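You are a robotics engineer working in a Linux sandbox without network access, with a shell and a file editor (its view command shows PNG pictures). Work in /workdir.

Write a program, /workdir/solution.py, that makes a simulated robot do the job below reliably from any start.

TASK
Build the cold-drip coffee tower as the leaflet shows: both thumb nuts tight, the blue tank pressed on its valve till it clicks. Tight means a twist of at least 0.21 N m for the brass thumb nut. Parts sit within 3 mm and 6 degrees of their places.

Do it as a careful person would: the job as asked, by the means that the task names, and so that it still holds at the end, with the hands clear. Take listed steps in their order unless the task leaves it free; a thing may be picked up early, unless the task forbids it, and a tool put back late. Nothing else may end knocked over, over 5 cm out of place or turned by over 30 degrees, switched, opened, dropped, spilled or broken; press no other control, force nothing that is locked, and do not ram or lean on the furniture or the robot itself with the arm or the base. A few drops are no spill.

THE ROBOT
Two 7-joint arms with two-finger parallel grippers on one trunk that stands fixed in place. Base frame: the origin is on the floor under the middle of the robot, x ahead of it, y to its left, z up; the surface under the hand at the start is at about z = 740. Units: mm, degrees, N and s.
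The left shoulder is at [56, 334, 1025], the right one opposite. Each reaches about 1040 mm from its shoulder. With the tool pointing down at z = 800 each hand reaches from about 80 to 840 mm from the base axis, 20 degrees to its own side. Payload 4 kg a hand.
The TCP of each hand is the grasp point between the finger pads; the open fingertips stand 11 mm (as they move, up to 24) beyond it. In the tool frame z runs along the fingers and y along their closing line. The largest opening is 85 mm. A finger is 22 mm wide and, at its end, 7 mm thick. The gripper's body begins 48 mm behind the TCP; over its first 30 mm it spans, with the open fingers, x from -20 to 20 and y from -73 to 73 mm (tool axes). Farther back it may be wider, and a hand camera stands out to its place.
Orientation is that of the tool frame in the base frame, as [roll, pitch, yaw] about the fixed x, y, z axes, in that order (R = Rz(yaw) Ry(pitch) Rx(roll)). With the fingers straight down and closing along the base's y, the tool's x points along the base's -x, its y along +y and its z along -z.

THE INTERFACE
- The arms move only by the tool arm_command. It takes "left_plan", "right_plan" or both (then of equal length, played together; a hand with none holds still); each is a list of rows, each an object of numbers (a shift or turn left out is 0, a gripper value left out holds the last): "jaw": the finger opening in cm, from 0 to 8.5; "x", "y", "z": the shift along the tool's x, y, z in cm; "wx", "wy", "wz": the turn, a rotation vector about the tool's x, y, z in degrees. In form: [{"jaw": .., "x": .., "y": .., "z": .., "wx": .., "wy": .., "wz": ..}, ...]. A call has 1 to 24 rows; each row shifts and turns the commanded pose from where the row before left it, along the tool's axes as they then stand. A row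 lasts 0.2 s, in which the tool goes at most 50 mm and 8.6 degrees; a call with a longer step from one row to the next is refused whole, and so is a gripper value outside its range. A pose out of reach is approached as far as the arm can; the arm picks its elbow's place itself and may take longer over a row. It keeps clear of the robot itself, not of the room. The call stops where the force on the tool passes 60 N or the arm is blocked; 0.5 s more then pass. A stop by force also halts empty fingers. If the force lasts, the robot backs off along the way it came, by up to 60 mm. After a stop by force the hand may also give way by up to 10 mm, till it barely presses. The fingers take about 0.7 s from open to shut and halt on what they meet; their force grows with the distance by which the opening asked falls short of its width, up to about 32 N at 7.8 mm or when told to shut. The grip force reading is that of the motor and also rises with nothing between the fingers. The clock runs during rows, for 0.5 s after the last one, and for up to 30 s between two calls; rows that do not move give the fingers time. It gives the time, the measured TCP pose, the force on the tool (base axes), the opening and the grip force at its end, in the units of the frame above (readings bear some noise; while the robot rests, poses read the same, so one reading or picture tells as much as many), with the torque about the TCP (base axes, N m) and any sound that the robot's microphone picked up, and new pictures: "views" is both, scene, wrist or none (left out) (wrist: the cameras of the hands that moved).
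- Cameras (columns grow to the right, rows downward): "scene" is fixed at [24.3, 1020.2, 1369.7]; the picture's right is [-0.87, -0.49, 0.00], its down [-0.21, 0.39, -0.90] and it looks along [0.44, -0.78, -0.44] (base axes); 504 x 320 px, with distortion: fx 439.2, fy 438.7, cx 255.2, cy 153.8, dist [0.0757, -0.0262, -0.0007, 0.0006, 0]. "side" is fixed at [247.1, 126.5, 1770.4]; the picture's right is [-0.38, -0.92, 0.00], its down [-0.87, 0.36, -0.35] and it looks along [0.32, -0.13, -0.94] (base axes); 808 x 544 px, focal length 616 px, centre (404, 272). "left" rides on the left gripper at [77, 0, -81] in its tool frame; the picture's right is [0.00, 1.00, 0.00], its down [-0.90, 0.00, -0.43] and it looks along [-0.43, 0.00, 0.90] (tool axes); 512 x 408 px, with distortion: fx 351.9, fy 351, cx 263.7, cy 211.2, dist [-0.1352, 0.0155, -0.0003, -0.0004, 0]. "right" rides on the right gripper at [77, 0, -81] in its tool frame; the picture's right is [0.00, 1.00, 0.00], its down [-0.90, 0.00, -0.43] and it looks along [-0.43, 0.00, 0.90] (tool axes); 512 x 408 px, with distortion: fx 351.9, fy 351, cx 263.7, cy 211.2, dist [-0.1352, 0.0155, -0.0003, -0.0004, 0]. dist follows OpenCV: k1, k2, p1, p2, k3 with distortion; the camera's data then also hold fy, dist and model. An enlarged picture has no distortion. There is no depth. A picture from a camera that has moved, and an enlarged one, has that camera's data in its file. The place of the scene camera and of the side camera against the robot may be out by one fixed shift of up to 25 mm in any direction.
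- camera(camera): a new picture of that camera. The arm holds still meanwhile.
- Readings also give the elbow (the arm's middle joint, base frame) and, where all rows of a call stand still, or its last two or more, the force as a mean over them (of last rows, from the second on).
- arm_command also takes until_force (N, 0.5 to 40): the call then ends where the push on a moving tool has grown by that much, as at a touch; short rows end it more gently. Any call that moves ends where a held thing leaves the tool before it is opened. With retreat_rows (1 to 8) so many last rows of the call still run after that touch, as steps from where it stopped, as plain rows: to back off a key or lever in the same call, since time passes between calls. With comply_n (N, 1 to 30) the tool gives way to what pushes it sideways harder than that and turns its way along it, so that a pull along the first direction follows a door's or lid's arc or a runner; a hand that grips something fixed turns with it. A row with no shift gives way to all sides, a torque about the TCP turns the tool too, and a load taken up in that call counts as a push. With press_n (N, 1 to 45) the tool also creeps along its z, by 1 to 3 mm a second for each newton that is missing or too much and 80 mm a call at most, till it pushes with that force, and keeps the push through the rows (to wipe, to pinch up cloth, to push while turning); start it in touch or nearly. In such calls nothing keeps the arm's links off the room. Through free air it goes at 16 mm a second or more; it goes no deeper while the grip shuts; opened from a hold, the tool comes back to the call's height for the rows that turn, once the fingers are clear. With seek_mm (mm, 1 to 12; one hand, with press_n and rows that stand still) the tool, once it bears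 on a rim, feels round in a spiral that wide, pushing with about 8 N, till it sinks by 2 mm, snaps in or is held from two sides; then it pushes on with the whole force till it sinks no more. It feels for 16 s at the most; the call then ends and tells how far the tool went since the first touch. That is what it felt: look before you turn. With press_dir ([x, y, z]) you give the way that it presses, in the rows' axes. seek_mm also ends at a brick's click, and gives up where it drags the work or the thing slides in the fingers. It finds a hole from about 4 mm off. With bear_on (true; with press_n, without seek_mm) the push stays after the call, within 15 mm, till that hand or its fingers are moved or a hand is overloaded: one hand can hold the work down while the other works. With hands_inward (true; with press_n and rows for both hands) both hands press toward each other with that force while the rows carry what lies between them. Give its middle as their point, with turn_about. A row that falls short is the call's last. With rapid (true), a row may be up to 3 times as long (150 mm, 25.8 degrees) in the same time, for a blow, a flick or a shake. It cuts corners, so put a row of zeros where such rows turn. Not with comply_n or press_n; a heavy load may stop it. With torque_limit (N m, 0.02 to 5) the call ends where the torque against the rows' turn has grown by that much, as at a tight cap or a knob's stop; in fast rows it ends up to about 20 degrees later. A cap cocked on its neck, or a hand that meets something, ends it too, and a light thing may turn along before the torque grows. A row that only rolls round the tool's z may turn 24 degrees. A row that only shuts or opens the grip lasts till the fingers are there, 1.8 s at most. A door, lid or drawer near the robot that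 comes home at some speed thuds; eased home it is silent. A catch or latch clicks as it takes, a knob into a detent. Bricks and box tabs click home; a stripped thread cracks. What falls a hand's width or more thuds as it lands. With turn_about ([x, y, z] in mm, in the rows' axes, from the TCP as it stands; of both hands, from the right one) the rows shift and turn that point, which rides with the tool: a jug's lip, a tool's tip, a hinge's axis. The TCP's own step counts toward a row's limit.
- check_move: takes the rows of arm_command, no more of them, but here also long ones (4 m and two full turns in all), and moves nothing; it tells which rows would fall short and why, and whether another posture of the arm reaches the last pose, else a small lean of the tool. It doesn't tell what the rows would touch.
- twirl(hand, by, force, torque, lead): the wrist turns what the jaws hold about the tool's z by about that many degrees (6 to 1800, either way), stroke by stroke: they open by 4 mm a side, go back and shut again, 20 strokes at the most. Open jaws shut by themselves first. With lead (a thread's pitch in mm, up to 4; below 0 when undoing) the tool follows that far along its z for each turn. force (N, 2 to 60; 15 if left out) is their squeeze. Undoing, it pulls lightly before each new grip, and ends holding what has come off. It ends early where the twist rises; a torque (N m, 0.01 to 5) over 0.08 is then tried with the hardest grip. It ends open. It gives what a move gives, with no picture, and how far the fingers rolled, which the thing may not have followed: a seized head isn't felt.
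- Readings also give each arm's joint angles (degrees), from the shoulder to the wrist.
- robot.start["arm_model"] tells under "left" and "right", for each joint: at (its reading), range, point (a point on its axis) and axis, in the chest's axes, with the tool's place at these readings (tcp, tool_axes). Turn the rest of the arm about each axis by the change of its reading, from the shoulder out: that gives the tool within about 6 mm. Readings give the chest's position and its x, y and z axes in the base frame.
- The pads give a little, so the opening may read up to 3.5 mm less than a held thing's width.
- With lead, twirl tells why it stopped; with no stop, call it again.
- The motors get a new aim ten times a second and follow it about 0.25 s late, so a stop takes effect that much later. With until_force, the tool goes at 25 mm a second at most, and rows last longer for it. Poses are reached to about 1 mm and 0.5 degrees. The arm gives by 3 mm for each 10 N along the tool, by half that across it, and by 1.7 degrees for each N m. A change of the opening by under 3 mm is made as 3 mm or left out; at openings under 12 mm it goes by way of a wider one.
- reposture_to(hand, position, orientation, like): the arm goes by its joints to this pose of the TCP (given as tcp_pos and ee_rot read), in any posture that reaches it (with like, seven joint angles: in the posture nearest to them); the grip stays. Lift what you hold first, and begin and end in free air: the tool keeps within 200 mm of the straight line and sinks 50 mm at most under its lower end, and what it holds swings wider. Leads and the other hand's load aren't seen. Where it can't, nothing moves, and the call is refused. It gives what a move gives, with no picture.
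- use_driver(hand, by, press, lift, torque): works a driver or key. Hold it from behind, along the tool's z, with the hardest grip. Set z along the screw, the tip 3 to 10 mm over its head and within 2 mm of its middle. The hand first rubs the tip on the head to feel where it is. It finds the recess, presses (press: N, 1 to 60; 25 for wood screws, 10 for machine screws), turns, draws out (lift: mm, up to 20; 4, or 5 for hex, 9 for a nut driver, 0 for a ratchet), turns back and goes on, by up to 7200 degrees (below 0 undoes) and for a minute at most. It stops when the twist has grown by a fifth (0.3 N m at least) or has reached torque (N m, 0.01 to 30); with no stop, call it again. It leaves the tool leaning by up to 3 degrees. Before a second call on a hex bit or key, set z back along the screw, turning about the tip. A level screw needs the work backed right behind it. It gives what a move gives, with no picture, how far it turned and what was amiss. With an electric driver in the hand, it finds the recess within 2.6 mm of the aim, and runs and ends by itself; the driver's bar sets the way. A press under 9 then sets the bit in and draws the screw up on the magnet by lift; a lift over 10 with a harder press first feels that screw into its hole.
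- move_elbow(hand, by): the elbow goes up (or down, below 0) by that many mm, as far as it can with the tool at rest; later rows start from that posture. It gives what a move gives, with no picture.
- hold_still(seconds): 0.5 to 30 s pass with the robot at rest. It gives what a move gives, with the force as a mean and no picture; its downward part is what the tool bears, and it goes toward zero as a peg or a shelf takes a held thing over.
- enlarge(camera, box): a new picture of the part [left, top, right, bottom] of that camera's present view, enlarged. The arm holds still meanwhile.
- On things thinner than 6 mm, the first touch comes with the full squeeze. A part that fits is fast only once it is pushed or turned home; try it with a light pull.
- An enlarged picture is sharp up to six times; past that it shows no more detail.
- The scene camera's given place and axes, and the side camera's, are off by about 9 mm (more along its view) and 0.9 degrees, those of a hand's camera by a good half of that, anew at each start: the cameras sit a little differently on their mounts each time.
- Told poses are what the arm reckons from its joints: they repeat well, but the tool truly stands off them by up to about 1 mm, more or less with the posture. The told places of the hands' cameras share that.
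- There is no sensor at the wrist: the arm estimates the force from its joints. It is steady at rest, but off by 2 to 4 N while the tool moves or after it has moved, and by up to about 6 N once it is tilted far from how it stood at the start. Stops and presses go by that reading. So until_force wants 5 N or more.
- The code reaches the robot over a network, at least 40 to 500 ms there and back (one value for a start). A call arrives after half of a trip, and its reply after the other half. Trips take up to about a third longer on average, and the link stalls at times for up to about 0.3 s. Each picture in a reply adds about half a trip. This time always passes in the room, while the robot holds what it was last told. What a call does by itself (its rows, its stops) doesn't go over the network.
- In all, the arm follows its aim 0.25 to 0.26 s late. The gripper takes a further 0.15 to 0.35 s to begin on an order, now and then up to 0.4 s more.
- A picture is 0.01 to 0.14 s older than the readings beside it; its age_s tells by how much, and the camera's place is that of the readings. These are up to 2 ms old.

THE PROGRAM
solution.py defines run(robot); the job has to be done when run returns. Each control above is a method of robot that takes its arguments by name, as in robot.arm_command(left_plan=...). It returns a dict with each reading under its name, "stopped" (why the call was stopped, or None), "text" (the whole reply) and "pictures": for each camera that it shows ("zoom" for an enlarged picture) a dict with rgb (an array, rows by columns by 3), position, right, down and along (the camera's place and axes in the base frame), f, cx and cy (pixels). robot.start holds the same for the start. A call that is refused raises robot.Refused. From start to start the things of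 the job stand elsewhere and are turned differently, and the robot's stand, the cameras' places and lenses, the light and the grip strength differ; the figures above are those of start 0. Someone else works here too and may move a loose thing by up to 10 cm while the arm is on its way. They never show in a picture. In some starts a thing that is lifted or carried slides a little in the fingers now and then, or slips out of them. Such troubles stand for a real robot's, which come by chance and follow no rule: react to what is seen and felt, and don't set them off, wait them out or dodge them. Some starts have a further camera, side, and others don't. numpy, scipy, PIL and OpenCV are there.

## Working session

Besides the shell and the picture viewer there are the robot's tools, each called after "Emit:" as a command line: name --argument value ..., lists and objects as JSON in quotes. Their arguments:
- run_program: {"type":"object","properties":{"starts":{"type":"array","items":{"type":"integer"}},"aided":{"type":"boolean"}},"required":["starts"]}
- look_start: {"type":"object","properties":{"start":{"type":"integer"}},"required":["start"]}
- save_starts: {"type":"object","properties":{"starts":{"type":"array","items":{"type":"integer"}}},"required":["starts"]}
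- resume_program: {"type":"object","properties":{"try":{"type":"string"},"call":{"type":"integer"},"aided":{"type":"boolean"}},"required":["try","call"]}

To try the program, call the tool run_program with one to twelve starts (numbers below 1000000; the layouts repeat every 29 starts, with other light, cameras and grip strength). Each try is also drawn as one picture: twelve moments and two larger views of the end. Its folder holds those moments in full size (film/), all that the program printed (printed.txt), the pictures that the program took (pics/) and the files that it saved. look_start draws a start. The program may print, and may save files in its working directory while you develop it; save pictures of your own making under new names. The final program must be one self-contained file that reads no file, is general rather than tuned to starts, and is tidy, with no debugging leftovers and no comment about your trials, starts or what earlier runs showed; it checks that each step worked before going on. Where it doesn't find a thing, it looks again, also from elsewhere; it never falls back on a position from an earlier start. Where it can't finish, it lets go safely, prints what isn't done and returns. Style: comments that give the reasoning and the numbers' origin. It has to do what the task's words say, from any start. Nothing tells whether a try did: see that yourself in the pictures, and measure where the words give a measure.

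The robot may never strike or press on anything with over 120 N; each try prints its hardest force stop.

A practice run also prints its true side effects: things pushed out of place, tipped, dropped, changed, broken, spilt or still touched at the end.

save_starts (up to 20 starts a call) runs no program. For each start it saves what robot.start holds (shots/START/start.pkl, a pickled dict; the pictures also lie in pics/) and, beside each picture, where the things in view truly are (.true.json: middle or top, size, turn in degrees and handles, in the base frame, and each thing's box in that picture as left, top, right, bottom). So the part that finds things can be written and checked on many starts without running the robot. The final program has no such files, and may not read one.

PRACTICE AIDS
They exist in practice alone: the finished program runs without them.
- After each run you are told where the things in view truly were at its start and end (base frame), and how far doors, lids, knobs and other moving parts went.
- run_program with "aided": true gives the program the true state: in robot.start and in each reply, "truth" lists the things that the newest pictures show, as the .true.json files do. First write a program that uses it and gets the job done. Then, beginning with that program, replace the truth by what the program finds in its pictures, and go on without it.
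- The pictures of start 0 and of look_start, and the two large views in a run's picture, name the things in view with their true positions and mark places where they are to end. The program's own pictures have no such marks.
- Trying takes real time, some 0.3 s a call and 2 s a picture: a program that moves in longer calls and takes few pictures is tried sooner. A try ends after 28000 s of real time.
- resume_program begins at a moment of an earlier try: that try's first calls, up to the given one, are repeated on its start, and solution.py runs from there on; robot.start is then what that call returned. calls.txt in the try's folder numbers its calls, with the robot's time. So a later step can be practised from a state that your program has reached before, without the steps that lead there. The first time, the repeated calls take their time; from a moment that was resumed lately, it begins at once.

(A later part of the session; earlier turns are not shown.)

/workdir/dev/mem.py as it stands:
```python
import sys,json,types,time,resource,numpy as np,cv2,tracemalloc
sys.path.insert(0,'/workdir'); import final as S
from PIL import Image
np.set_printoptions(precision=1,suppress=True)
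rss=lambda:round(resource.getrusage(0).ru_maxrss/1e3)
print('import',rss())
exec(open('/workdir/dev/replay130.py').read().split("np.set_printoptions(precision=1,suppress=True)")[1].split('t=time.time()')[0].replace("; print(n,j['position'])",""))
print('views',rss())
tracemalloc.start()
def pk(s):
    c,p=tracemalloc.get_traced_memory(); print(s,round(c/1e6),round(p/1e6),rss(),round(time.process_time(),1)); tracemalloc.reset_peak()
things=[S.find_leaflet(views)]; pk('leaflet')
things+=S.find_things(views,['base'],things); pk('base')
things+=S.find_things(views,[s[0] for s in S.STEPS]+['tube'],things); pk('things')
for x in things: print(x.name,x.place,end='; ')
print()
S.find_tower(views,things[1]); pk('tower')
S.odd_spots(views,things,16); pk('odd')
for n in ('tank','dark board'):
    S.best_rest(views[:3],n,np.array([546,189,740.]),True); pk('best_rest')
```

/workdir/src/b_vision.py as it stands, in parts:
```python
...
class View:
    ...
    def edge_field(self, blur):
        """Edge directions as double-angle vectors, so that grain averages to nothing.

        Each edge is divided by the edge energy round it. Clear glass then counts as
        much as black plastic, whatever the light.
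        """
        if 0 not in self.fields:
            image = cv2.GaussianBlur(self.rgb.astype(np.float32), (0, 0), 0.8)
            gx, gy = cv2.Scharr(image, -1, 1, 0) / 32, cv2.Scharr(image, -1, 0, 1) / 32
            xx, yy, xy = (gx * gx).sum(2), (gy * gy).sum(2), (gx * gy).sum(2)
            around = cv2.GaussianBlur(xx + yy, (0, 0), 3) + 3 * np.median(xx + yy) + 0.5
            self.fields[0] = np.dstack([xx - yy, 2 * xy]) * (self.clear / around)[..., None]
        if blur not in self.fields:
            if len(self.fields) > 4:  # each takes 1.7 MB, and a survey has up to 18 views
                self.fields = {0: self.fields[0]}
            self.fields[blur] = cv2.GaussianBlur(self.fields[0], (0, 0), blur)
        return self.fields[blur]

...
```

```bash
cd /workdir; sed -i 's/if len(self.fields) > 4:  # each/if len(self.fields) > 2:  # each/' src/b_vision.py; ./mk.sh; OMP_NUM_THREADS=1 timeout 300 python dev/mem.py | grep -v leaflet.*base; cat src/a_model.py
```

```text
import 98
views 113
leaflet 13 48 169 2.2
base 49 84 208 6.6
things 61 98 224 14.9
tower 74 103 233 18.5
odd 74 97 233 18.8
best_rest 46 93 233 32.8
best_rest 47 57 233 46.0
"""Builds the cold-drip coffee tower with the two hand cameras.

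The table is surveyed, each camera's mount is calibrated, and the parts are
stacked in the leaflet's order. Every part is looked at before it is gripped,
in the hand, and in its seat, and the seat is confirmed by the depth at which
the part bears. A part that is moved, slips or falls over is searched for and
stood up again. Lengths are mm, angles degrees, forces N.

A hand's pose is (x, y, z, azimuth, pitch): the azimuth is the direction of the
camera's side of the gripper, and the pitch swings the fingertips that way. The
closing line stays level, so a part set down at the pitch it was picked with
stands upright.
"""
import re
from collections import Counter
from contextlib import contextmanager, suppress
from copy import copy
from dataclasses import dataclass, replace
from functools import lru_cache
from itertools import combinations

import cv2
import numpy as np
from scipy.ndimage import maximum_filter
from scipy.optimize import least_squares, milp
from scipy.spatial import ConvexHull
from scipy.spatial.transform import Rotation

TABLE = 740.0  # its height, as the task gives it


class Trouble(Exception):
    """A step did not work out; the message says how."""


# ---------------------------------------------------------------- geometry

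def wrap(angle):
    return (angle + 180) % 360 - 180


def heading(angle):
    """Level unit vectors for an array of azimuths."""
    a = np.radians(angle)
    return np.stack([np.cos(a), np.sin(a), 0 * a], -1)


def unit(v):
    return v / np.linalg.norm(v, axis=-1, keepdims=True)


def spin(rotvec):
    return Rotation.from_rotvec(rotvec, degrees=True).as_matrix()


def angle_about(a, b, axis):
    return np.degrees(np.arctan2((np.cross(a, b) * axis).sum(-1), (a * b).sum(-1)))


def angle_between(a, b):
    return np.degrees(np.arctan2(np.linalg.norm(np.cross(a, b), axis=-1), (a * b).sum(-1)))


def tool_axes(pose):
    """The tool's axes, as columns, for an array of poses."""
    out = heading(pose[..., 3])
    pitch = np.radians(pose[..., 4:5])
    x = out * np.cos(pitch) + UP * np.sin(pitch)
    z = out * np.sin(pitch) - UP * np.cos(pitch)
    return np.stack([x, np.cross(z, x), z], -1)


def moved(pose, shift):
    return pose + np.append(shift, [0, 0])


def grid(*axes):
    return np.stack(np.meshgrid(*axes, indexing="ij"), -1).reshape(-1, len(axes))


def spaced(low, high, step):
    return np.linspace(low, high, int(np.ceil((high - low) / step)) + 1)


UP = np.array([0.0, 0.0, 1.0])

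# ------------------------------------------------------------------- parts

ALL, NEAR, FAR = 0, 1, -1  # the half of a rim that the part itself leaves in view
POST = 70.0                # the posts stand this far to each side of the ring


@dataclass(frozen=True)
class Kind:
    """A part's shape in its own frame: origin under its middle, x along it."""
    solids: tuple        # (x, half length, half width, rounding, top)
    rims: tuple = ()     # circular edges (x, radius, height, half in view)
    walls: tuple = ()    # cylinders seen in outline (x, radius, bottom, top)
    lines: tuple = ()    # straight edges (from, to)
    profile: tuple = ()  # a round part's whole contour (radius, height), for when it has fallen
    rings: tuple = ()    # further circles on that contour and in its ends
    rests: tuple = ()    # tilts in which it can lie, or from which it drops onto its foot
    face: tuple = ()     # a circle on which its colour shows (x, radius, height)
    tint: tuple = ()     # log ratios of that colour to the table's: green, red/green, blue/green
    width: float = 0.0   # its width where it is gripped
    tip: float = 0.0     # the fingertips' height over its foot
    offset: float = 0.0  # the grip's distance from its middle, camera side
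    lean: float = 45.0   # the largest pitch that it can be seated with
    seat: float = 0.0    # its foot's height over the table in the tower
    lead: float = 0.0    # the way down from the first possible touch to the seat

    @property
    def oblong(self):
        return self.solids[0][1] > 0

    @property
    def top(self):
        return max(solid[4] for solid in self.solids)

    @property
    def radius(self):
        return max(np.hypot(s[1], s[2]) + s[3] for s in self.solids)

    @property
    def hub(self):
        """The height of the middle of its widest stretch."""
        heights = [z for radius, z in self.profile if radius > self.radius - 1]
        return (heights[0] + heights[-1]) / 2


def cylinder(radius, top, x=0.0):
    return x, 0.0, 0.0, radius, top


def outline(half_length, half_width, z):
    corners = [(half_length * a, half_width * b, z) for a, b in ((1, 1), (-1, 1), (-1, -1), (1, -1))]
    return tuple(zip(corners, corners[1:] + corners[:1]))


def at_posts(*features):
    return tuple((x, *rest) for x in (-POST, POST) for rest in features)


# The sizes are the parts' own, measured in close pictures from several sides to about
# 0.2 mm. Each seat is the sum of the heights under it, less the depth of its spigot.
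KINDS = {
    "base": Kind(
        face=(0, 21, 22), tint=(-0.8, 0.39, -0.33),
        solids=((0, 100, 55, 0, 22), cylinder(33, 29))
        + at_posts((0, 0, 11, 113), (0, 0, 8, 196), (0, 0, 4, 218)),
        rims=((0, 29.5, 29, ALL), (0, 33, 29, ALL))
        + at_posts((11, 22, NEAR), (11, 113, NEAR), (8, 195, ALL), (3, 218, ALL)),
        walls=at_posts((11, 22, 112), (8, 113, 195), (4, 196, 217)),
        lines=outline(100, 55, 22)),
    "post": Kind(
        solids=(cylinder(8, 218),),
        rims=((0, 3, 218, ALL), (0, 8, 195, ALL)),
        walls=((0, 8, 170, 195), (0, 4, 196, 217)), width=16, tip=160),
    "stud": Kind(  # what the pale board leaves in view of a post
        solids=(cylinder(4, 218),),
        rims=((0, 3.2, 218, ALL), (0, 4, 217, FAR)), walls=((0, 4, 208, 217),)),
    "carafe": Kind(
        profile=((27.3, 0), (28.5, 1.2), (28.6, 40), (28.7, 50), (28.4, 60)), rings=((28.5, 4), (25.3, 59.5)),
        rests=(90, 180),
        face=(0, 14, 3), tint=(-0.15, -0.06, 0.04),
        solids=(cylinder(28.5, 60),),
        rims=((0, 28.5, 60, ALL), (0, 25.5, 59.3, ALL), (0, 26.2, 60, ALL), (0, 28.8, 50, ALL),
              (0, 28.8, 40, ALL), (0, 28.4, 1, NEAR)),
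        width=57, tip=40, seat=22, lead=7),
    "funnel": Kind(
        profile=((24, 0), (25, 8), (28.5, 8), (28.5, 16)), rings=((5, 0), (25, 16)), rests=(78, 180),
        face=(0, 14, 6), tint=(-1.6, 0, 0.07),
        solids=(cylinder(28.5, 16),),
        rims=((0, 28.5, 16, ALL), (0, 25, 16, ALL), (0, 18, 8, FAR), (0, 5, 0, ALL),
              (0, 28.5, 8, NEAR)),
        width=57, tip=7.5, seat=74, lead=8),
    "dark board": Kind(
        face=(42, 14, 12), tint=(-0.5, 0.35, -0.3),
        solids=((0, 90, 29, 0, 12),),
        rims=((0, 22.4, 12, ALL),) + at_posts((8.5, 12, ALL)),
        lines=outline(90, 29, 12), width=58, tip=2, offset=22, seat=112, lead=106),
    "cup": Kind(
        profile=((20.5, 0), (22, 1.5), (22, 22), (27, 22), (27, 54)), rings=((23.7, 53.3),), rests=(77, 90, 180),
        face=(0, 14, 22), tint=(-0.8, 0.55, -0.78),
        solids=(cylinder(27, 54),),
        rims=((0, 27, 54, ALL), (0, 24, 53.2, ALL), (0, 24, 26.5, ALL), (0, 18.7, 21.5, FAR),
              (0, 27, 21.5, NEAR)),
        width=54, tip=36, seat=102, lead=22),
    "filter": Kind(
        profile=((17.7, 0), (18, 2.5), (2.5, 2.5), (2.5, 29.5), (6.5, 29.5), (6.5, 40.3), (5.3, 41.5)),
        rests=(12, 107, 180),
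        face=(0, 13, 3), tint=(-0.2, -0.03, 0.09),
        solids=(cylinder(18, 3), cylinder(6.4, 42)),
        rims=((0, 18, 3.7, ALL), (0, 6.5, 40.3, ALL), (0, 5.5, 41.4, ALL), (0, 6.5, 30.2, NEAR),
              (0, 17.5, 4.4, ALL)),
        walls=((0, 6.4, 30, 40),), width=13, tip=32, lean=5, seat=105.5, lead=51),
    "spreader": Kind(
        profile=((23, 0), (23.5, 7), (28.1, 7), (28.1, 15)), rings=((25, 15),), rests=(78, 180),
        face=(0, 21, 10), tint=(0.32, 0.04, -0.03),
        solids=(cylinder(28.1, 15),),
        rims=((0, 28.1, 15, ALL), (0, 25, 15, ALL), (0, 20, 6.5, FAR), (0, 28.1, 7, NEAR)),
        width=56, tip=6.5, seat=149, lead=7),
    "pale board": Kind(
        face=(42, 14, 12), tint=(0.45, 0.13, -0.35),
        solids=((0, 90, 29, 0, 12),),
        rims=((0, 8.4, 12, ALL),) + at_posts((4.5, 12, ALL)),
        lines=outline(90, 29, 12), width=58, tip=2, seat=196, lead=22),
    "nut": Kind(
        profile=((8.7, 0), (8.7, 4), (13.7, 4), (13.7, 14)), rings=((4.8, 0), (4.4, 14)), rests=(90, 180),
        face=(0, 9.5, 14), tint=(-0.1, 0.3, -1.25),
        solids=(cylinder(14, 14),),
        rims=((0, 13.7, 14, ALL), (0, 4.4, 14, ALL), (0, 13.6, 4, NEAR)),
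        width=28, tip=3, lean=0, seat=215, lead=3),
    "valve": Kind(
        profile=((2, 0), (8, 6), (8, 22), (18.8, 22), (18.8, 26), (7, 26), (7, 41), (5.7, 42)),
        rings=((7.1, 31.3), (7.1, 32.6)), rests=(57, 127, 180),
        face=(0, 13, 26), tint=(0, 0.05, -0.07),
        solids=(cylinder(19, 26), cylinder(7, 42)),
        rims=((0, 18.3, 26.8, ALL), (0, 5.8, 42.6, ALL), (0, 7, 41.3, NEAR), (0, 7.2, 32.3, NEAR),
              (0, 19, 26.2, NEAR)),
        walls=((0, 7, 26, 41),), width=14, tip=29, seat=186, lead=22),
    "tank": Kind(
        profile=((28.5, 0), (28.5, 66)), rings=((7.5, 0), (25.5, 65.5)), rests=(90, 180),
        face=(0, 14, 33), tint=(-0.6, -0.52, 0.42),
        solids=(cylinder(28.5, 66),),
        rims=((0, 28.5, 66, ALL), (0, 25.5, 65.3, ALL), (0, 28.5, 1, NEAR), (0, 25.5, 12, FAR)),
        walls=((0, 28.5, 0, 66),), width=57, tip=42, seat=212, lead=16),
    "lid": Kind(
        profile=((24.3, 0), (25, 7), (28.5, 7), (28.5, 11.2), (8, 12), (8, 22), (6, 24)), rests=(70, 150, 180),
        face=(0, 19, 12), tint=(-0.8, 0.4, -0.34),
        solids=(cylinder(28.5, 12), cylinder(8, 24)),
        rims=((0, 28.5, 11, ALL), (0, 6, 24.1, ALL), (0, 8.1, 22.1, ALL), (0, 8, 12, NEAR),
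              (0, 27.5, 12.2, ALL)),
        width=16, tip=14, seat=271, lead=7),
    "tube": Kind(
        face=(0, 11, 28), tint=(0.4, 0.13, -0.35),
        solids=(cylinder(14, 29),),
        rims=((0, 13.7, 28, ALL), (0, 8.5, 28, ALL))),
    "leaflet": Kind(
        solids=tuple((97 + d / 2, 97 - d / 2, 210, 0, 2 * d + 45) for d in range(0, 111, 22)),
        lines=(((0, -210, 0), (0, 210, 0)), ((0, -210, 0), (100, -210, 198)), ((0, 210, 0), (100, 210, 198)))),
}


@dataclass(eq=False)
class Thing:
    name: str
    place: np.ndarray  # the middle of its foot
    axes: np.ndarray
    fallen: bool = False

    @property
    def kind(self):
        return KINDS[self.name]

    @property
    def yaw(self):
        return np.degrees(np.arctan2(-self.axes[0, 1], self.axes[1, 1]))

    @property
    def tilt(self):
        return angle_between(self.axes[:, 2], UP)

    @property
    def middle(self):
        return self.to_world(UP * self.kind.top / 2)

    @property
    def bottom(self):
        return self.corners()[:, 2].min()

    @property
    def width(self):
        """Its width between the fingers; a fallen part is taken where it is widest."""
        return 2 * self.kind.radius if self.fallen else self.kind.width

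    @property
    def astray(self):
        """Whether it does anything but stand on the table."""
        return self.fallen or self.place[2] > TABLE + 2

    def is_at(self, seat):
        """Whether it is in a seat; on the seat's rim it would be, or seem, 3 mm or more away."""
        miss = self.place - seat.place
        if self.name == "nut":  # at any height on its thread
            miss[2] = max(miss[2], 0)
        return not self.fallen and np.linalg.norm(miss) < 2.8 and self.place[2] > seat.place[2] - 10

    def is_twin(self, other):
        """Whether another thing of about its size takes up the same room."""
        return abs(self.kind.radius - other.kind.radius) < 3 and np.linalg.norm(self.middle - other.middle) < 10

    def to_world(self, points):
        return self.place + np.asarray(points, float) @ self.axes.T

    def footing(self, index=0):
        """Points round the foot of one of its solids."""
        x, half_length, half_width, radius, _ = self.kind.solids[index]
        if radius:
            return self.to_world([x, 0, 0] + radius * heading(spaced(0, 340, 20)))
        sides = [np.linspace(a, b, 20) for a, b in outline(half_length, half_width, 0)]
        return self.to_world([x, 0, 0] + np.vstack(sides))

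    def bodies(self):
        """For each of its solids, points whose hull holds it."""
        if self.fallen:
            circles = [self.to_world(radius * heading(spaced(0, 340, 20)) + UP * z) for radius, z in self.kind.profile]
            return [np.vstack(pair) for pair in zip(circles, circles[1:])]
        return [np.vstack([self.footing(i), self.footing(i) + solid[4] * self.axes[:, 2]])
                for i, solid in enumerate(self.kind.solids)]

    def corners(self):
        return np.vstack(self.bodies())

    def overlaps(self, other):
        return any(next(a.gaps(np.vstack([b.middle, (b.middle + 3 * b.bodies()[0]) / 4])))[0].min() <= 0
                   for a, b in ((self, other), (other, self)))

    def gaps(self, points, posts_only=False):
        """For each of its solids: the points' level distance from it, and its top."""
        if self.fallen:
            spread = np.linalg.norm((self.corners() - self.middle)[:, :2], axis=1).max()
            yield np.linalg.norm((points - self.middle)[..., :2], axis=-1) - spread, self.corners()[:, 2].max()
            return
        local = (points - self.place) @ self.axes
        for x, half_length, half_width, radius, top in self.kind.solids:
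            if posts_only and x == 0:
                continue
            along = np.maximum(abs(local[..., 0] - x) - half_length, 0)
            across = np.maximum(abs(local[..., 1]) - half_width, 0)
            yield np.hypot(along, across) - radius, self.place[2] + top

    def edges(self, eye):
        """Points on the edges that an eye there sees, and the edges' directions."""
        kind, eye = self.kind, (eye - self.place) @ self.axes
        rims, walls = kind.rims, kind.walls
        if self.fallen:
            rims = [(0, *circle, ALL) for circle in kind.profile + kind.rings]
            walls = [(0, radius, bottom, top) for (radius, bottom), (upper, top) in zip(kind.profile, kind.profile[1:])
                     if top > bottom + 2 and abs(upper - radius) < 1]
        points, tangents, lines = [], [], list(kind.lines)
        for x, radius, z, half in rims:
            out = heading(np.linspace(0, 360, int(16 + 1.5 * radius), endpoint=False))
            rim = [x, 0, z] + radius * out
            seen = half * ((eye - rim) * out).sum(1) >= 0
            points.append(rim[seen])
            tangents.append(np.cross(UP, out[seen]))
        for x, radius, bottom, top in walls:
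            distance = np.hypot(eye[0] - x, eye[1])
            if distance > 2 * radius:
                toward, aside = np.arctan2(eye[1], eye[0] - x), np.arccos(radius / distance)
                for out in heading(np.degrees([toward - aside, toward + aside])):
                    lines.append(([x, 0, bottom] + radius * out, [x, 0, top] + radius * out))
        for a, b in np.array(lines, float):
            count = int(np.clip(np.linalg.norm(b - a) / 5, 4, 24))
            points.append(np.linspace(a, b, count + 2)[1:-1])
            tangents.append(np.tile(unit(b - a), (count, 1)))
        points, tangents = np.vstack(points), np.vstack(tangents)
        if self.fallen:  # which of them it hides itself is found along the lines of sight
            x, y, z = (points[:, None] + unit(eye - points)[:, None] * np.geomspace(1, 60, 30)[:, None]).T
            radii, heights = np.transpose(kind.profile)
            seen = (np.hypot(x, y) > np.interp(z, heights, radii, 0, 0) - 0.3).all(0)
            points, tangents = points[seen], tangents[seen]
        return self.to_world(points), tangents @ self.axes.T


def standing(name, xy, yaw=0.0, height=0.0):
    return Thing(name, np.array([xy[0], xy[1], TABLE + height], float), spin(UP * yaw))


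def lying(name, xy, azimuth, tilt, floor=TABLE):
    """A round part with its middle over xy, tilted so that its foot points along the azimuth."""
    thing = Thing(name, np.zeros(3), spin(UP * azimuth) @ spin([0, -tilt, 0]), fallen=True)
    thing.place = np.append(xy[:2] - thing.middle[:2], floor - thing.bottom)
    return thing


# -------------------------------------------------------------------- hand

UPPER_ARM, FOREARM, WRIST = 420.8, 314.4, 309.5  # from the robot's arm model


def shoulder_of(side):
    """Where the arm model's first three axes meet; side is 1 for the left arm, -1 for the right."""
    return np.array([58.0, 335.0 * side, 1025.0])


def tip_length(opening):
    """How far the fingertips stand beyond the TCP; the linkage advances them as they shut."""
    return np.interp(opening, [10, 28, 40, 57, 70, 85], [24.3, 23.5, 22.3, 19.5, 16, 11])


@lru_cache
def finger_points(opening, side):
    """One finger with its links and its half of the palm, in the tool frame."""
    inner, tip = opening / 2, tip_length(opening)
    knuckle = max(inner + 35, 69)
    # Cuts across it, from the palm to the tip: z, half thickness in x, least and greatest y.
    cuts = np.array([(-105, 20, 0, 38), (-90, 20, 0, knuckle), (-73, 20, 0, knuckle), (-48, 20, 0, inner + 35),
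                     (tip - 45, 16, inner, inner + 35), (tip - 32, 13.5, inner, inner + 15),
                     (tip - 7, 11, inner, inner + 13), (tip, 11, inner, inner + 7)])
    layers = np.vstack([np.linspace(a, b, int((b[0] - a[0]) / 9) + 2)[1:] for a, b in zip(cuts, cuts[1:])])
    return np.vstack([grid([-half, 0, half], side * spaced(low, min(high, 75), 9), [z])
                      for z, half, low, high in layers])


def hand_points(openings):
    """Points on those faces of the hand that can come down on something."""
    def slab(x0, x1, half_width, *levels):
        return grid(spaced(x0, x1, 8), spaced(-half_width, half_width, 8), levels)

    ring = heading(spaced(0, 348, 12))
    body = [radius * ring + UP * z for radius, z in
            ((28, -105), (38, -105), (38, -125), (42, -150), (46, -190), (48, -240), (62, -275), (66, -310))]
    fingers = [finger_points(opening, side) for opening in openings for side in (1, -1)]
    return np.vstack([*fingers, *body,
                      slab(63, 98, 14, -83), slab(35, 63, 10, -112),     # camera and its strut
                      slab(-55, -31, 18, -84), slab(-55, -55, 18, -122),  # cable box
                      slab(40, 80, 47, -145)])                            # the arm's vision module


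def posture(side, pose, swivel=15):
    """Joint angles, shoulder-to-wrist distance, elbow and wrist for an array of poses.

    The elbow is taken as up and swivelled outward by some degrees, as the arm likes to stand.
    """
    axes = tool_axes(pose)
    shoulder = shoulder_of(side)
    wrist = pose[..., :3] - WRIST * axes[..., 2]
    stretch = np.linalg.norm(wrist - shoulder, axis=-1, keepdims=True)
    line = (wrist - shoulder) / stretch
    outward = unit(np.cross(UP, line))
    rise = np.cos(np.radians(swivel)) * np.cross(line, outward) + np.sin(np.radians(swivel)) * side * outward
    along = np.minimum((UPPER_ARM ** 2 - FOREARM ** 2 + stretch ** 2) / (2 * stretch), UPPER_ARM - 1)
    elbow = shoulder + along * line + np.sqrt(UPPER_ARM ** 2 - along ** 2) * rise
    upper, fore, fingers = unit(elbow - shoulder), unit(wrist - elbow), axes[..., 2]
    hinges = [unit(np.cross(a, b)) for a, b in ((UP, upper), (upper, fore), (fore, fingers))]
    joints = np.stack([
        -side * np.degrees(np.arctan2(upper[..., 1], upper[..., 0])), angle_about(UP, upper, hinges[0]),
        side * angle_about(hinges[0], hinges[1], upper), angle_about(upper, fore, hinges[1]),
        side * angle_about(hinges[1], hinges[2], fore), angle_about(fore, fingers, hinges[2]),
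        side * angle_about(hinges[2], -axes[..., 1], fingers)], -1)
    return joints, stretch[..., 0], elbow, wrist


def skew(thing, azimuth):
    """How far an azimuth is off a board's length, whichever end it points to."""
    return wrap(2 * (azimuth - thing.yaw)) / 2 * thing.name.endswith("board")


def pad_pose(point, azimuth, pitch, width, floor):
    """Poses with a point 11 mm in from each edge of the pads, or as low as they may go over a floor."""
    pose = np.stack(np.broadcast_arrays(0.0, 0.0, 0.0, azimuth, pitch), -1)
    axes = tool_axes(pose)
    spare = point[..., 2:] - 11 * abs(axes[..., 2, :]).sum(-1, keepdims=True) - floor - 2
    pose[..., :3] = point - np.minimum(spare, 0) * UP - (tip_length(width - 1) - 11) * axes[..., 2]
    return pose


def grip_pose(thing, azimuth, pitch):
    """The poses that put the pads on a thing, for arrays of azimuths and pitches."""
    kind = thing.kind
    if thing.fallen:
        return pad_pose(thing.to_world(UP * kind.hub), azimuth, pitch, thing.width, thing.bottom)
    azimuth, pitch = np.broadcast_arrays(azimuth, pitch)
    pose = np.stack([0 * pitch, 0 * pitch, 0 * pitch, azimuth, pitch], -1).astype(float)
    axes = tool_axes(pose)
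    # A pitched pad touches nearer its low corner, so that it still covers flat parts.
    corner = np.minimum(7, pitch / 5)[..., None]
    height = kind.tip + (11 - corner) * np.sin(np.radians(pitch))[..., None]
    offset = kind.offset * heading(azimuth - skew(thing, azimuth))
    pose[..., :3] = (thing.place + height * UP + offset
                     + corner * axes[..., 0] - tip_length(kind.width - 1) * axes[..., 2])
    return pose
```

Emit:
run_program --starts '[152,153,154,155,156,157,158,159,160,161,162,163]' --aided true

```text
start 152: the program ran to its end; ended at 1189 s after 512 calls; force stops 0; side effects: none; picture: runs/042_start152/film.png
truly, at the start (base frame, mm): tower base middle [472.0, -130.0, 849.0], turned 3.0 degrees; clear carafe middle [571.0, -12.0, 770.0], turned -58.0 degrees; black funnel middle [468.0, 106.0, 748.0], turned -19.0 degrees; dark shelf board middle [712.0, -62.0, 746.0], turned 57.0 degrees; amber grounds cup middle [617.0, 88.0, 767.0], turned -118.0 degrees; mesh filter middle [469.0, 215.0, 761.0], turned -2.0 degrees; white drip spreader middle [498.0, 307.0, 747.0], turned -144.0 degrees; pale shelf board middle [501.0, -335.0, 746.0], turned 83.0 degrees; steel drip valve middle [713.0, -341.0, 761.0], turned -86.0 degrees; wooden tank lid middle [575.0, -520.0, 752.0], turned 107.0 degrees; brass thumb nut middle [375.0, -246.0, 747.0], turned -1.0 degrees; brass thumb nut middle [387.0, -308.0, 747.0], turned -94.0 degrees; blue water tank middle [632.0, -242.0, 773.0], turned 71.0 degrees
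truly, at the end (base frame, mm): tower base middle [472.0, -130.0, 849.0], turned 3.0 degrees; clear carafe middle [471.0, -129.0, 792.0], turned -62.0 degrees; black funnel middle [471.0, -129.0, 822.0], turned -31.0 degrees; dark shelf board middle [472.0, -130.0, 858.0], turned 3.0 degrees; amber grounds cup middle [472.0, -130.0, 869.0], turned -115.0 degrees; mesh filter middle [471.0, -131.0, 866.0], turned -14.0 degrees; white drip spreader middle [472.0, -130.0, 896.0], turned -164.0 degrees; pale shelf board middle [472.0, -130.0, 942.0], turned 3.0 degrees; steel drip valve middle [473.0, -130.0, 947.0], turned -53.0 degrees; wooden tank lid middle [473.0, -130.0, 1023.0], turned 155.0 degrees; brass thumb nut middle [402.0, -133.0, 955.0], turned -19.0 degrees; brass thumb nut middle [541.0, -126.0, 955.0], turned -112.0 degrees; blue water tank middle [473.0, -130.0, 985.0], turned 89.0 degrees
The tower stands, with both nuts tight and the tank clicked home.

start 153: the program ran to its end; ended at 1165 s after 492 calls; force stops 0; side effects: none; picture: runs/042_start153/film.png
truly, at the start (base frame, mm): tower base middle [592.0, -21.0, 849.0], turned -93.0 degrees; clear carafe middle [498.0, 334.0, 770.0], turned 152.0 degrees; black funnel middle [514.0, 156.0, 748.0], turned 164.0 degrees; dark shelf board middle [621.0, 199.0, 746.0], turned -98.0 degrees; amber grounds cup middle [716.0, -152.0, 767.0], turned -63.0 degrees; mesh filter middle [716.0, 257.0, 761.0], turned -130.0 degrees; white drip spreader middle [670.0, 379.0, 747.0], turned 179.0 degrees; pale shelf board middle [557.0, -268.0, 746.0], turned -122.0 degrees; steel drip valve middle [442.0, -237.0, 761.0], turned 120.0 degrees; wooden tank lid middle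 [728.0, -291.0, 752.0], turned -67.0 degrees; brass thumb nut middle [477.0, -94.0, 747.0], turned -2.0 degrees; brass thumb nut middle [691.0, -19.0, 747.0], turned 59.0 degrees; blue water tank middle [732.0, 49.0, 773.0], turned 87.0 degrees
truly, at the end (base frame, mm): tower base middle [592.0, -21.0, 849.0], turned -93.0 degrees; clear carafe middle [593.0, -21.0, 792.0], turned 119.0 degrees; black funnel middle [593.0, -21.0, 822.0], turned 153.0 degrees; dark shelf board middle [593.0, -21.0, 858.0], turned -93.0 degrees; amber grounds cup middle [593.0, -21.0, 869.0], turned -35.0 degrees; mesh filter middle [594.0, -21.0, 866.0], turned -156.0 degrees; white drip spreader middle [594.0, -21.0, 896.0], turned 139.0 degrees; pale shelf board middle [593.0, -22.0, 942.0], turned -93.0 degrees; steel drip valve middle [592.0, -21.0, 947.0], turned 117.0 degrees; wooden tank lid middle [593.0, -21.0, 1023.0], turned -47.0 degrees; brass thumb nut middle [589.0, -91.0, 955.0], turned -115.0 degrees; brass thumb nut middle [596.0, 49.0, 955.0], turned 67.0 degrees; blue water tank middle [592.0, -21.0, 985.0], turned 76.0 degrees
The tower stands, with both nuts tight and the tank clicked home.

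start 154: the program ran to its end; ended at 1798 s after 780 calls; force stops 0; side effects: none; picture: runs/042_start154/film.png
truly, at the start (base frame, mm): tower base middle [617.0, -44.0, 849.0], turned 10.0 degrees; clear carafe middle [427.0, 61.0, 770.0], turned -87.0 degrees; black funnel middle [728.0, 458.0, 748.0], turned -112.0 degrees; dark shelf board middle [552.0, 423.0, 746.0], turned 105.0 degrees; amber grounds cup middle [675.0, 283.0, 767.0], turned -27.0 degrees; mesh filter middle [749.0, 136.0, 761.0], turned 150.0 degrees; white drip spreader middle [553.0, 104.0, 747.0], turned -149.0 degrees; pale shelf board middle [735.0, -210.0, 746.0], turned -166.0 degrees; steel drip valve middle [388.0, -336.0, 761.0], turned -128.0 degrees; wooden tank lid middle [656.0, -397.0, 752.0], turned 2.0 degrees; brass thumb nut middle [454.0, -27.0, 747.0], turned -40.0 degrees; brass thumb nut middle [468.0, -229.0, 747.0], turned 77.0 degrees; blue water tank middle [538.0, -422.0, 773.0], turned -134.0 degrees
truly, at the end (base frame, mm): tower base middle [581.0, -72.0, 849.0], turned 24.0 degrees; clear carafe middle [581.0, -72.0, 792.0], turned -85.0 degrees; black funnel middle [582.0, -72.0, 822.0], turned -140.0 degrees; dark shelf board middle [581.0, -72.0, 858.0], turned -155.0 degrees; amber grounds cup middle [582.0, -72.0, 869.0], turned -26.0 degrees; mesh filter middle [583.0, -72.0, 866.0], turned 145.0 degrees; white drip spreader middle [583.0, -72.0, 896.0], turned -170.0 degrees; pale shelf board middle [581.0, -72.0, 942.0], turned -156.0 degrees; steel drip valve middle [581.0, -72.0, 947.0], turned -164.0 degrees; wooden tank lid middle [581.0, -72.0, 1023.0], turned 41.0 degrees; brass thumb nut middle [517.0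, -101.0, 955.0], turned -111.0 degrees; brass thumb nut middle [644.0, -43.0, 955.0], turned -160.0 degrees; blue water tank middle [581.0, -72.0, 985.0], turned -80.0 degrees
The tower stands, with both nuts tight and the tank clicked home.

start 155: the program ran to its end; ended at 1392 s after 591 calls; force stops 0; side effects: none; picture: runs/042_start155/film.png
truly, at the start (base frame, mm): tower base middle [593.0, -240.0, 849.0], turned 12.0 degrees; clear carafe middle [411.0, -209.0, 770.0], turned -174.0 degrees; black funnel middle [437.0, 176.0, 748.0], turned -118.0 degrees; dark shelf board middle [583.0, 90.0, 746.0], turned 84.0 degrees; amber grounds cup middle [402.0, -61.0, 767.0], turned -24.0 degrees; mesh filter middle [719.0, 381.0, 761.0], turned -115.0 degrees; white drip spreader middle [533.0, 322.0, 747.0], turned -146.0 degrees; pale shelf board middle [537.0, -421.0, 746.0], turned -138.0 degrees; steel drip valve middle [400.0, -310.0, 761.0], turned -103.0 degrees; wooden tank lid middle [675.0, 30.0, 752.0], turned -85.0 degrees; brass thumb nut middle [529.0, -109.0, 747.0], turned 164.0 degrees; brass thumb nut middle [707.0, -380.0, 747.0], turned -109.0 degrees; blue water tank middle [698.0, 122.0, 773.0], turned -142.0 degrees
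truly, at the end (base frame, mm): tower base middle [593.0, -240.0, 849.0], turned 12.0 degrees; clear carafe middle [593.0, -240.0, 792.0], turned -169.0 degrees; black funnel middle [593.0, -240.0, 822.0], turned -121.0 degrees; dark shelf board middle [593.0, -241.0, 858.0], turned 12.0 degrees; amber grounds cup middle [593.0, -241.0, 869.0], turned -64.0 degrees; mesh filter middle [593.0, -242.0, 866.0], turned 166.0 degrees; white drip spreader middle [593.0, -242.0, 896.0], turned -178.0 degrees; pale shelf board middle [594.0, -241.0, 942.0], turned -168.0 degrees; steel drip valve middle [594.0, -240.0, 947.0], turned -134.0 degrees; wooden tank lid middle [594.0, -241.0, 1023.0], turned -105.0 degrees; brass thumb nut middle [525.0, -255.0, 955.0], turned 110.0 degrees; brass thumb nut middle [662.0, -225.0, 955.0], turned -118.0 degrees; blue water tank middle [594.0, -240.0, 985.0], turned -159.0 degrees
The tower stands, with both nuts tight and the tank clicked home.

start 156: the program ran to its end; ended at 1268 s after 565 calls; force stops 0; side effects: none; picture: runs/042_start156/film.png
truly, at the start (base frame, mm): tower base middle [492.0, -81.0, 849.0], turned 84.0 degrees; clear carafe middle [504.0, 176.0, 770.0], turned -69.0 degrees; black funnel middle [500.0, 72.0, 748.0], turned 9.0 degrees; dark shelf board middle [669.0, 83.0, 746.0], turned 142.0 degrees; amber grounds cup middle [534.0, 277.0, 767.0], turned -123.0 degrees; mesh filter middle [709.0, -85.0, 761.0], turned -129.0 degrees; white drip spreader middle [666.0, 222.0, 747.0], turned -68.0 degrees; pale shelf board middle [692.0, -194.0, 746.0], turned 15.0 degrees; steel drip valve middle [521.0, -490.0, 761.0], turned 44.0 degrees; wooden tank lid middle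 [536.0, -249.0, 752.0], turned -157.0 degrees; brass thumb nut middle [554.0, -339.0, 747.0], turned 128.0 degrees; brass thumb nut middle [678.0, -378.0, 747.0], turned 52.0 degrees; blue water tank middle [834.0, -299.0, 773.0], turned -169.0 degrees
truly, at the end (base frame, mm): tower base middle [493.0, -81.0, 849.0], turned 84.0 degrees; clear carafe middle [493.0, -81.0, 792.0], turned -78.0 degrees; black funnel middle [494.0, -80.0, 822.0], turned -13.0 degrees; dark shelf board middle [493.0, -81.0, 858.0], turned 84.0 degrees; amber grounds cup middle [493.0, -81.0, 869.0], turned -160.0 degrees; mesh filter middle [493.0, -82.0, 866.0], turned -113.0 degrees; white drip spreader middle [493.0, -81.0, 896.0], turned -105.0 degrees; pale shelf board middle [493.0, -81.0, 942.0], turned 84.0 degrees; steel drip valve middle [493.0, -81.0, 947.0], turned 110.0 degrees; wooden tank lid middle [492.0, -81.0, 1023.0], turned -107.0 degrees; brass thumb nut middle [485.0, -150.0, 955.0], turned 95.0 degrees; brass thumb nut middle [500.0, -11.0, 955.0], turned 72.0 degrees; blue water tank middle [493.0, -81.0, 985.0], turned -141.0 degrees
The tower stands, with both nuts tight and the tank clicked home.

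start 157: the program ran to its end; ended at 1320 s after 522 calls; force stops 0; side effects: none; picture: runs/042_start157/film.png
truly, at the start (base frame, mm): tower base middle [564.0, -34.0, 849.0], turned -174.0 degrees; clear carafe middle [529.0, 193.0, 770.0], turned -166.0 degrees; black funnel middle [418.0, 157.0, 748.0], turned -89.0 degrees; dark shelf board middle [514.0, 287.0, 746.0], turned 2.0 degrees; amber grounds cup middle [615.0, 124.0, 767.0], turned -9.0 degrees; mesh filter middle [809.0, 300.0, 761.0], turned 44.0 degrees; white drip spreader middle [769.0, 390.0, 747.0], turned 4.0 degrees; pale shelf board middle [527.0, -279.0, 746.0], turned 100.0 degrees; steel drip valve middle [431.0, -168.0, 761.0], turned -55.0 degrees; wooden tank lid middle [415.0, -306.0, 752.0], turned -143.0 degrees; brass thumb nut middle [425.0, 79.0, 747.0], turned 24.0 degrees; brass thumb nut middle [393.0, -35.0, 747.0], turned 141.0 degrees; blue water tank middle [660.0, -164.0, 773.0], turned 26.0 degrees
truly, at the end (base frame, mm): tower base middle [564.0, -33.0, 849.0], turned -174.0 degrees; clear carafe middle [564.0, -33.0, 792.0], turned -166.0 degrees; black funnel middle [564.0, -33.0, 822.0], turned -74.0 degrees; dark shelf board middle [564.0, -34.0, 858.0], turned 6.0 degrees; amber grounds cup middle [564.0, -34.0, 869.0], turned -10.0 degrees; mesh filter middle [563.0, -34.0, 866.0], turned -4.0 degrees; white drip spreader middle [563.0, -34.0, 896.0], turned -26.0 degrees; pale shelf board middle [565.0, -33.0, 942.0], turned 6.0 degrees; steel drip valve middle [565.0, -34.0, 947.0], turned -33.0 degrees; wooden tank lid middle [564.0, -33.0, 1023.0], turned -76.0 degrees; brass thumb nut middle [634.0, -26.0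, 955.0], turned -11.0 degrees; brass thumb nut middle [494.0, -41.0, 955.0], turned 30.0 degrees; blue water tank middle [565.0, -34.0, 985.0], turned 40.0 degrees
The tower stands, with both nuts tight and the tank clicked home.

start 158: the program ran to its end; ended at 1200 s after 539 calls; force stops 0; side effects: none; picture: runs/042_start158/film.png
truly, at the start (base frame, mm): tower base middle [635.0, 8.0, 849.0], turned -90.0 degrees; clear carafe middle [474.0, 146.0, 770.0], turned 36.0 degrees; black funnel middle [757.0, 281.0, 748.0], turned 176.0 degrees; dark shelf board middle [576.0, 242.0, 746.0], turned -97.0 degrees; amber grounds cup middle [506.0, 55.0, 767.0], turned -7.0 degrees; mesh filter middle [680.0, 245.0, 761.0], turned 59.0 degrees; white drip spreader middle [793.0, 49.0, 747.0], turned 45.0 degrees; pale shelf board middle [657.0, -412.0, 746.0], turned 129.0 degrees; steel drip valve middle [680.0, -201.0, 761.0], turned 46.0 degrees; wooden tank lid middle [514.0, -267.0, 752.0], turned 80.0 degrees; brass thumb nut middle [499.0, -192.0, 747.0], turned -39.0 degrees; brass thumb nut middle [732.0, -108.0, 747.0], turned -135.0 degrees; blue water tank middle [490.0, -31.0, 773.0], turned 19.0 degrees
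truly, at the end (base frame, mm): tower base middle [635.0, 8.0, 849.0], turned -90.0 degrees; clear carafe middle [635.0, 8.0, 792.0], turned 27.0 degrees; black funnel middle [635.0, 8.0, 822.0], turned 132.0 degrees; dark shelf board middle [635.0, 8.0, 858.0], turned -90.0 degrees; amber grounds cup middle [636.0, 7.0, 869.0], turned 9.0 degrees; mesh filter middle [637.0, 7.0, 866.0], turned 31.0 degrees; white drip spreader middle [635.0, 7.0, 896.0], turned 7.0 degrees; pale shelf board middle [635.0, 8.0, 942.0], turned -90.0 degrees; steel drip valve middle [636.0, 8.0, 947.0], turned 57.0 degrees; wooden tank lid middle [635.0, 8.0, 1023.0], turned 58.0 degrees; brass thumb nut middle [636.0, -62.0, 955.0], turned -108.0 degrees; brass thumb nut middle [634.0, 78.0, 955.0], turned -87.0 degrees; blue water tank middle [636.0, 8.0, 985.0], turned 9.0 degrees
The tower stands, with both nuts tight and the tank clicked home.

start 159: the program ran to its end; ended at 1326 s after 587 calls; force stops 0; side effects: none; picture: runs/042_start159/film.png
truly, at the start (base frame, mm): tower base middle [633.0, -42.0, 849.0], turned -101.0 degrees; clear carafe middle [771.0, -125.0, 770.0], turned 162.0 degrees; black funnel middle [497.0, 10.0, 748.0], turned -87.0 degrees; dark shelf board middle [546.0, 189.0, 746.0], turned 122.0 degrees; amber grounds cup middle [764.0, 60.0, 767.0], turned -157.0 degrees; mesh filter middle [930.0, 144.0, 761.0], turned -95.0 degrees; white drip spreader middle [702.0, 240.0, 747.0], turned -154.0 degrees; pale shelf board middle [644.0, -285.0, 746.0], turned -89.0 degrees; steel drip valve middle [731.0, -423.0, 761.0], turned 162.0 degrees; wooden tank lid middle [553.0, -207.0, 752.0], turned -138.0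 degrees; brass thumb nut middle [409.0, -104.0, 747.0], turned 167.0 degrees; brass thumb nut middle [444.0, -287.0, 747.0], turned -128.0 degrees; blue water tank middle [755.0, -284.0, 773.0], turned 109.0 degrees
truly, at the end (base frame, mm): tower base middle [623.0, -39.0, 849.0], turned -95.0 degrees; clear carafe middle [623.0, -39.0, 792.0], turned -166.0 degrees; black funnel middle [623.0, -39.0, 822.0], turned -84.0 degrees; dark shelf board middle [623.0, -40.0, 858.0], turned 85.0 degrees; amber grounds cup middle [624.0, -41.0, 869.0], turned 168.0 degrees; mesh filter middle [624.0, -40.0, 866.0], turned -121.0 degrees; white drip spreader middle [624.0, -41.0, 896.0], turned 163.0 degrees; pale shelf board middle [623.0, -39.0, 942.0], turned -95.0 degrees; steel drip valve middle [623.0, -39.0, 947.0], turned -165.0 degrees; wooden tank lid middle [623.0, -39.0, 1023.0], turned -113.0 degrees; brass thumb nut middle [617.0, -109.0, 955.0], turned 112.0 degrees; brass thumb nut middle [629.0, 30.0, 955.0], turned -99.0 degrees; blue water tank middle [623.0, -39.0, 985.0], turned 134.0 degrees
The tower stands, with both nuts tight and the tank clicked home.

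start 160: the program ran to its end; ended at 1371 s after 526 calls; force stops 0; side effects: none; picture: runs/042_start160/film.png
truly, at the start (base frame, mm): tower base middle [595.0, -107.0, 849.0], turned 85.0 degrees; clear carafe middle [739.0, -46.0, 770.0], turned -82.0 degrees; black funnel middle [443.0, 113.0, 748.0], turned 114.0 degrees; dark shelf board middle [594.0, 128.0, 746.0], turned -94.0 degrees; amber grounds cup middle [712.0, 64.0, 767.0], turned -84.0 degrees; mesh filter middle [521.0, 95.0, 761.0], turned 93.0 degrees; white drip spreader middle [742.0, 205.0, 747.0], turned 164.0 degrees; pale shelf board middle [455.0, -148.0, 746.0], turned 77.0 degrees; steel drip valve middle [750.0, -411.0, 761.0], turned -159.0 degrees; wooden tank lid middle [524.0, -319.0, 752.0], turned -135.0 degrees; brass thumb nut middle [708.0, -206.0, 747.0], turned -73.0 degrees; brass thumb nut middle [667.0, -436.0, 747.0], turned -98.0 degrees; blue water tank middle [538.0, -525.0, 773.0], turned 156.0 degrees
truly, at the end (base frame, mm): tower base middle [595.0, -108.0, 849.0], turned 85.0 degrees; clear carafe middle [595.0, -107.0, 792.0], turned -64.0 degrees; black funnel middle [595.0, -107.0, 822.0], turned 123.0 degrees; dark shelf board middle [596.0, -108.0, 858.0], turned -95.0 degrees; amber grounds cup middle [596.0, -109.0, 869.0], turned -100.0 degrees; mesh filter middle [596.0, -109.0, 866.0], turned 72.0 degrees; white drip spreader middle [596.0, -110.0, 896.0], turned 121.0 degrees; pale shelf board middle [596.0, -108.0, 942.0], turned 85.0 degrees; steel drip valve middle [596.0, -108.0, 947.0], turned -132.0 degrees; wooden tank lid middle [596.0, -107.0, 1023.0], turned -125.0 degrees; brass thumb nut middle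 [589.0, -177.0, 955.0], turned -101.0 degrees; brass thumb nut middle [601.0, -38.0, 955.0], turned -80.0 degrees; blue water tank middle [596.0, -108.0, 985.0], turned -163.0 degrees
The tower stands, with both nuts tight and the tank clicked home.

start 161: the program ran to its end; ended at 1225 s after 526 calls; force stops 0; side effects: none; picture: runs/042_start161/film.png
truly, at the start (base frame, mm): tower base middle [412.0, -13.0, 849.0], turned 103.0 degrees; clear carafe middle [426.0, 211.0, 770.0], turned 149.0 degrees; black funnel middle [569.0, 443.0, 748.0], turned -15.0 degrees; dark shelf board middle [527.0, 237.0, 746.0], turned -84.0 degrees; amber grounds cup middle [632.0, 239.0, 767.0], turned -108.0 degrees; mesh filter middle [757.0, 452.0, 761.0], turned -90.0 degrees; white drip spreader middle [822.0, 275.0, 747.0], turned 61.0 degrees; pale shelf board middle [546.0, -93.0, 746.0], turned 97.0 degrees; steel drip valve middle [521.0, -335.0, 761.0], turned 13.0 degrees; wooden tank lid middle [638.0, 75.0, 752.0], turned 103.0 degrees; brass thumb nut middle [674.0, -130.0, 747.0], turned 73.0 degrees; brass thumb nut middle [594.0, -301.0, 747.0], turned 150.0 degrees; blue water tank middle [543.0, 86.0, 773.0], turned -22.0 degrees; leaflet middle [840.0, -36.0, 873.0], turned -89.0 degrees
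truly, at the end (base frame, mm): tower base middle [412.0, -13.0, 849.0], turned 103.0 degrees; clear carafe middle [413.0, -13.0, 792.0], turned 147.0 degrees; black funnel middle [412.0, -13.0, 822.0], turned -67.0 degrees; dark shelf board middle [413.0, -14.0, 858.0], turned 103.0 degrees; amber grounds cup middle [413.0, -13.0, 869.0], turned -124.0 degrees; mesh filter middle [413.0, -14.0, 866.0], turned -154.0 degrees; white drip spreader middle [413.0, -14.0, 896.0], turned 14.0 degrees; pale shelf board middle [412.0, -14.0, 942.0], turned 103.0 degrees; steel drip valve middle [413.0, -14.0, 947.0], turned 49.0 degrees; wooden tank lid middle [414.0, -13.0, 1023.0], turned 79.0 degrees; brass thumb nut middle [396.0, 55.0, 955.0], turned 97.0 degrees; brass thumb nut middle [428.0, -81.0, 955.0], turned -179.0 degrees; blue water tank middle [413.0, -14.0, 985.0], turned -39.0 degrees
The tower stands, with both nuts tight and the tank clicked home.

start 162: the program ran to its end; ended at 1506 s after 681 calls; force stops 0; side effects: none; picture: runs/042_start162/film.png
truly, at the start (base frame, mm): tower base middle [662.0, 28.0, 849.0], turned 3.0 degrees; clear carafe middle [703.0, 201.0, 770.0], turned 129.0 degrees; black funnel middle [616.0, 162.0, 748.0], turned 86.0 degrees; dark shelf board middle [469.0, 265.0, 746.0], turned -98.0 degrees; amber grounds cup middle [636.0, 366.0, 767.0], turned 169.0 degrees; mesh filter middle [455.0, 480.0, 761.0], turned 88.0 degrees; white drip spreader middle [606.0, 252.0, 747.0], turned 28.0 degrees; pale shelf board middle [550.0, -159.0, 746.0], turned -87.0 degrees; steel drip valve middle [534.0, -325.0, 761.0], turned -130.0 degrees; wooden tank lid middle [671.0, -169.0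, 752.0], turned -156.0 degrees; brass thumb nut middle [431.0, -138.0, 747.0], turned 123.0 degrees; brass thumb nut middle [751.0, -265.0, 747.0], turned -90.0 degrees; blue water tank middle [449.0, 26.0, 773.0], turned -143.0 degrees; leaflet middle [878.0, 46.0, 873.0], turned -90.0 degrees
truly, at the end (base frame, mm): tower base middle [566.0, 40.0, 849.0], turned -15.0 degrees; clear carafe middle [566.0, 41.0, 792.0], turned 70.0 degrees; black funnel middle [566.0, 41.0, 822.0], turned 70.0 degrees; dark shelf board middle [566.0, 40.0, 858.0], turned -15.0 degrees; amber grounds cup middle [566.0, 40.0, 869.0], turned 123.0 degrees; mesh filter middle [566.0, 39.0, 866.0], turned 50.0 degrees; white drip spreader middle [566.0, 40.0, 896.0], turned -13.0 degrees; pale shelf board middle [565.0, 40.0, 942.0], turned 165.0 degrees; steel drip valve middle [566.0, 40.0, 947.0], turned -114.0 degrees; wooden tank lid middle [566.0, 40.0, 1023.0], turned -142.0 degrees; brass thumb nut middle [498.0, 59.0, 955.0], turned 98.0 degrees; brass thumb nut middle [633.0, 22.0, 955.0], turned -58.0 degrees; blue water tank middle [566.0, 40.0, 985.0], turned -109.0 degrees
The tower stands, with both nuts tight and the tank clicked home.

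start 163: the program ran to its end; ended at 1456 s after 576 calls; force stops 0; side effects: none; picture: runs/042_start163/film.png
truly, at the start (base frame, mm): tower base middle [635.0, 5.0, 849.0], turned 66.0 degrees; clear carafe middle [424.0, 63.0, 770.0], turned -176.0 degrees; black funnel middle [471.0, -22.0, 748.0], turned -31.0 degrees; dark shelf board middle [521.0, 255.0, 746.0], turned 6.0 degrees; amber grounds cup middle [780.0, -243.0, 767.0], turned -81.0 degrees; mesh filter middle [776.0, 8.0, 761.0], turned -62.0 degrees; white drip spreader middle [753.0, 201.0, 747.0], turned 96.0 degrees; pale shelf board middle [665.0, -338.0, 746.0], turned 85.0 degrees; steel drip valve middle [638.0, -510.0, 761.0], turned 23.0 degrees; wooden tank lid middle [560.0, -171.0, 752.0], turned 166.0 degrees; brass thumb nut middle [822.0, -323.0, 747.0], turned -152.0 degrees; brass thumb nut middle [429.0, -247.0, 747.0], turned 153.0 degrees; blue water tank middle [465.0, -139.0, 773.0], turned -13.0 degrees
truly, at the end (base frame, mm): tower base middle [617.0, 17.0, 849.0], turned 78.0 degrees; clear carafe middle [617.0, 17.0, 792.0], turned 165.0 degrees; black funnel middle [617.0, 17.0, 822.0], turned -50.0 degrees; dark shelf board middle [617.0, 17.0, 858.0], turned -102.0 degrees; amber grounds cup middle [618.0, 17.0, 869.0], turned -54.0 degrees; mesh filter middle [619.0, 16.0, 866.0], turned -94.0 degrees; white drip spreader middle [618.0, 17.0, 896.0], turned 46.0 degrees; pale shelf board middle [618.0, 17.0, 942.0], turned 78.0 degrees; steel drip valve middle [619.0, 17.0, 947.0], turned 63.0 degrees; wooden tank lid middle [619.0, 18.0, 1023.0], turned -176.0 degrees; brass thumb nut middle [632.0, 86.0, 955.0], turned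 -100.0 degrees; brass thumb nut middle [603.0, -51.0, 955.0], turned 122.0 degrees; blue water tank middle [619.0, 17.0, 985.0], turned 12.0 degrees
The tower stands, with both nuts tight and the tank clicked home.
```

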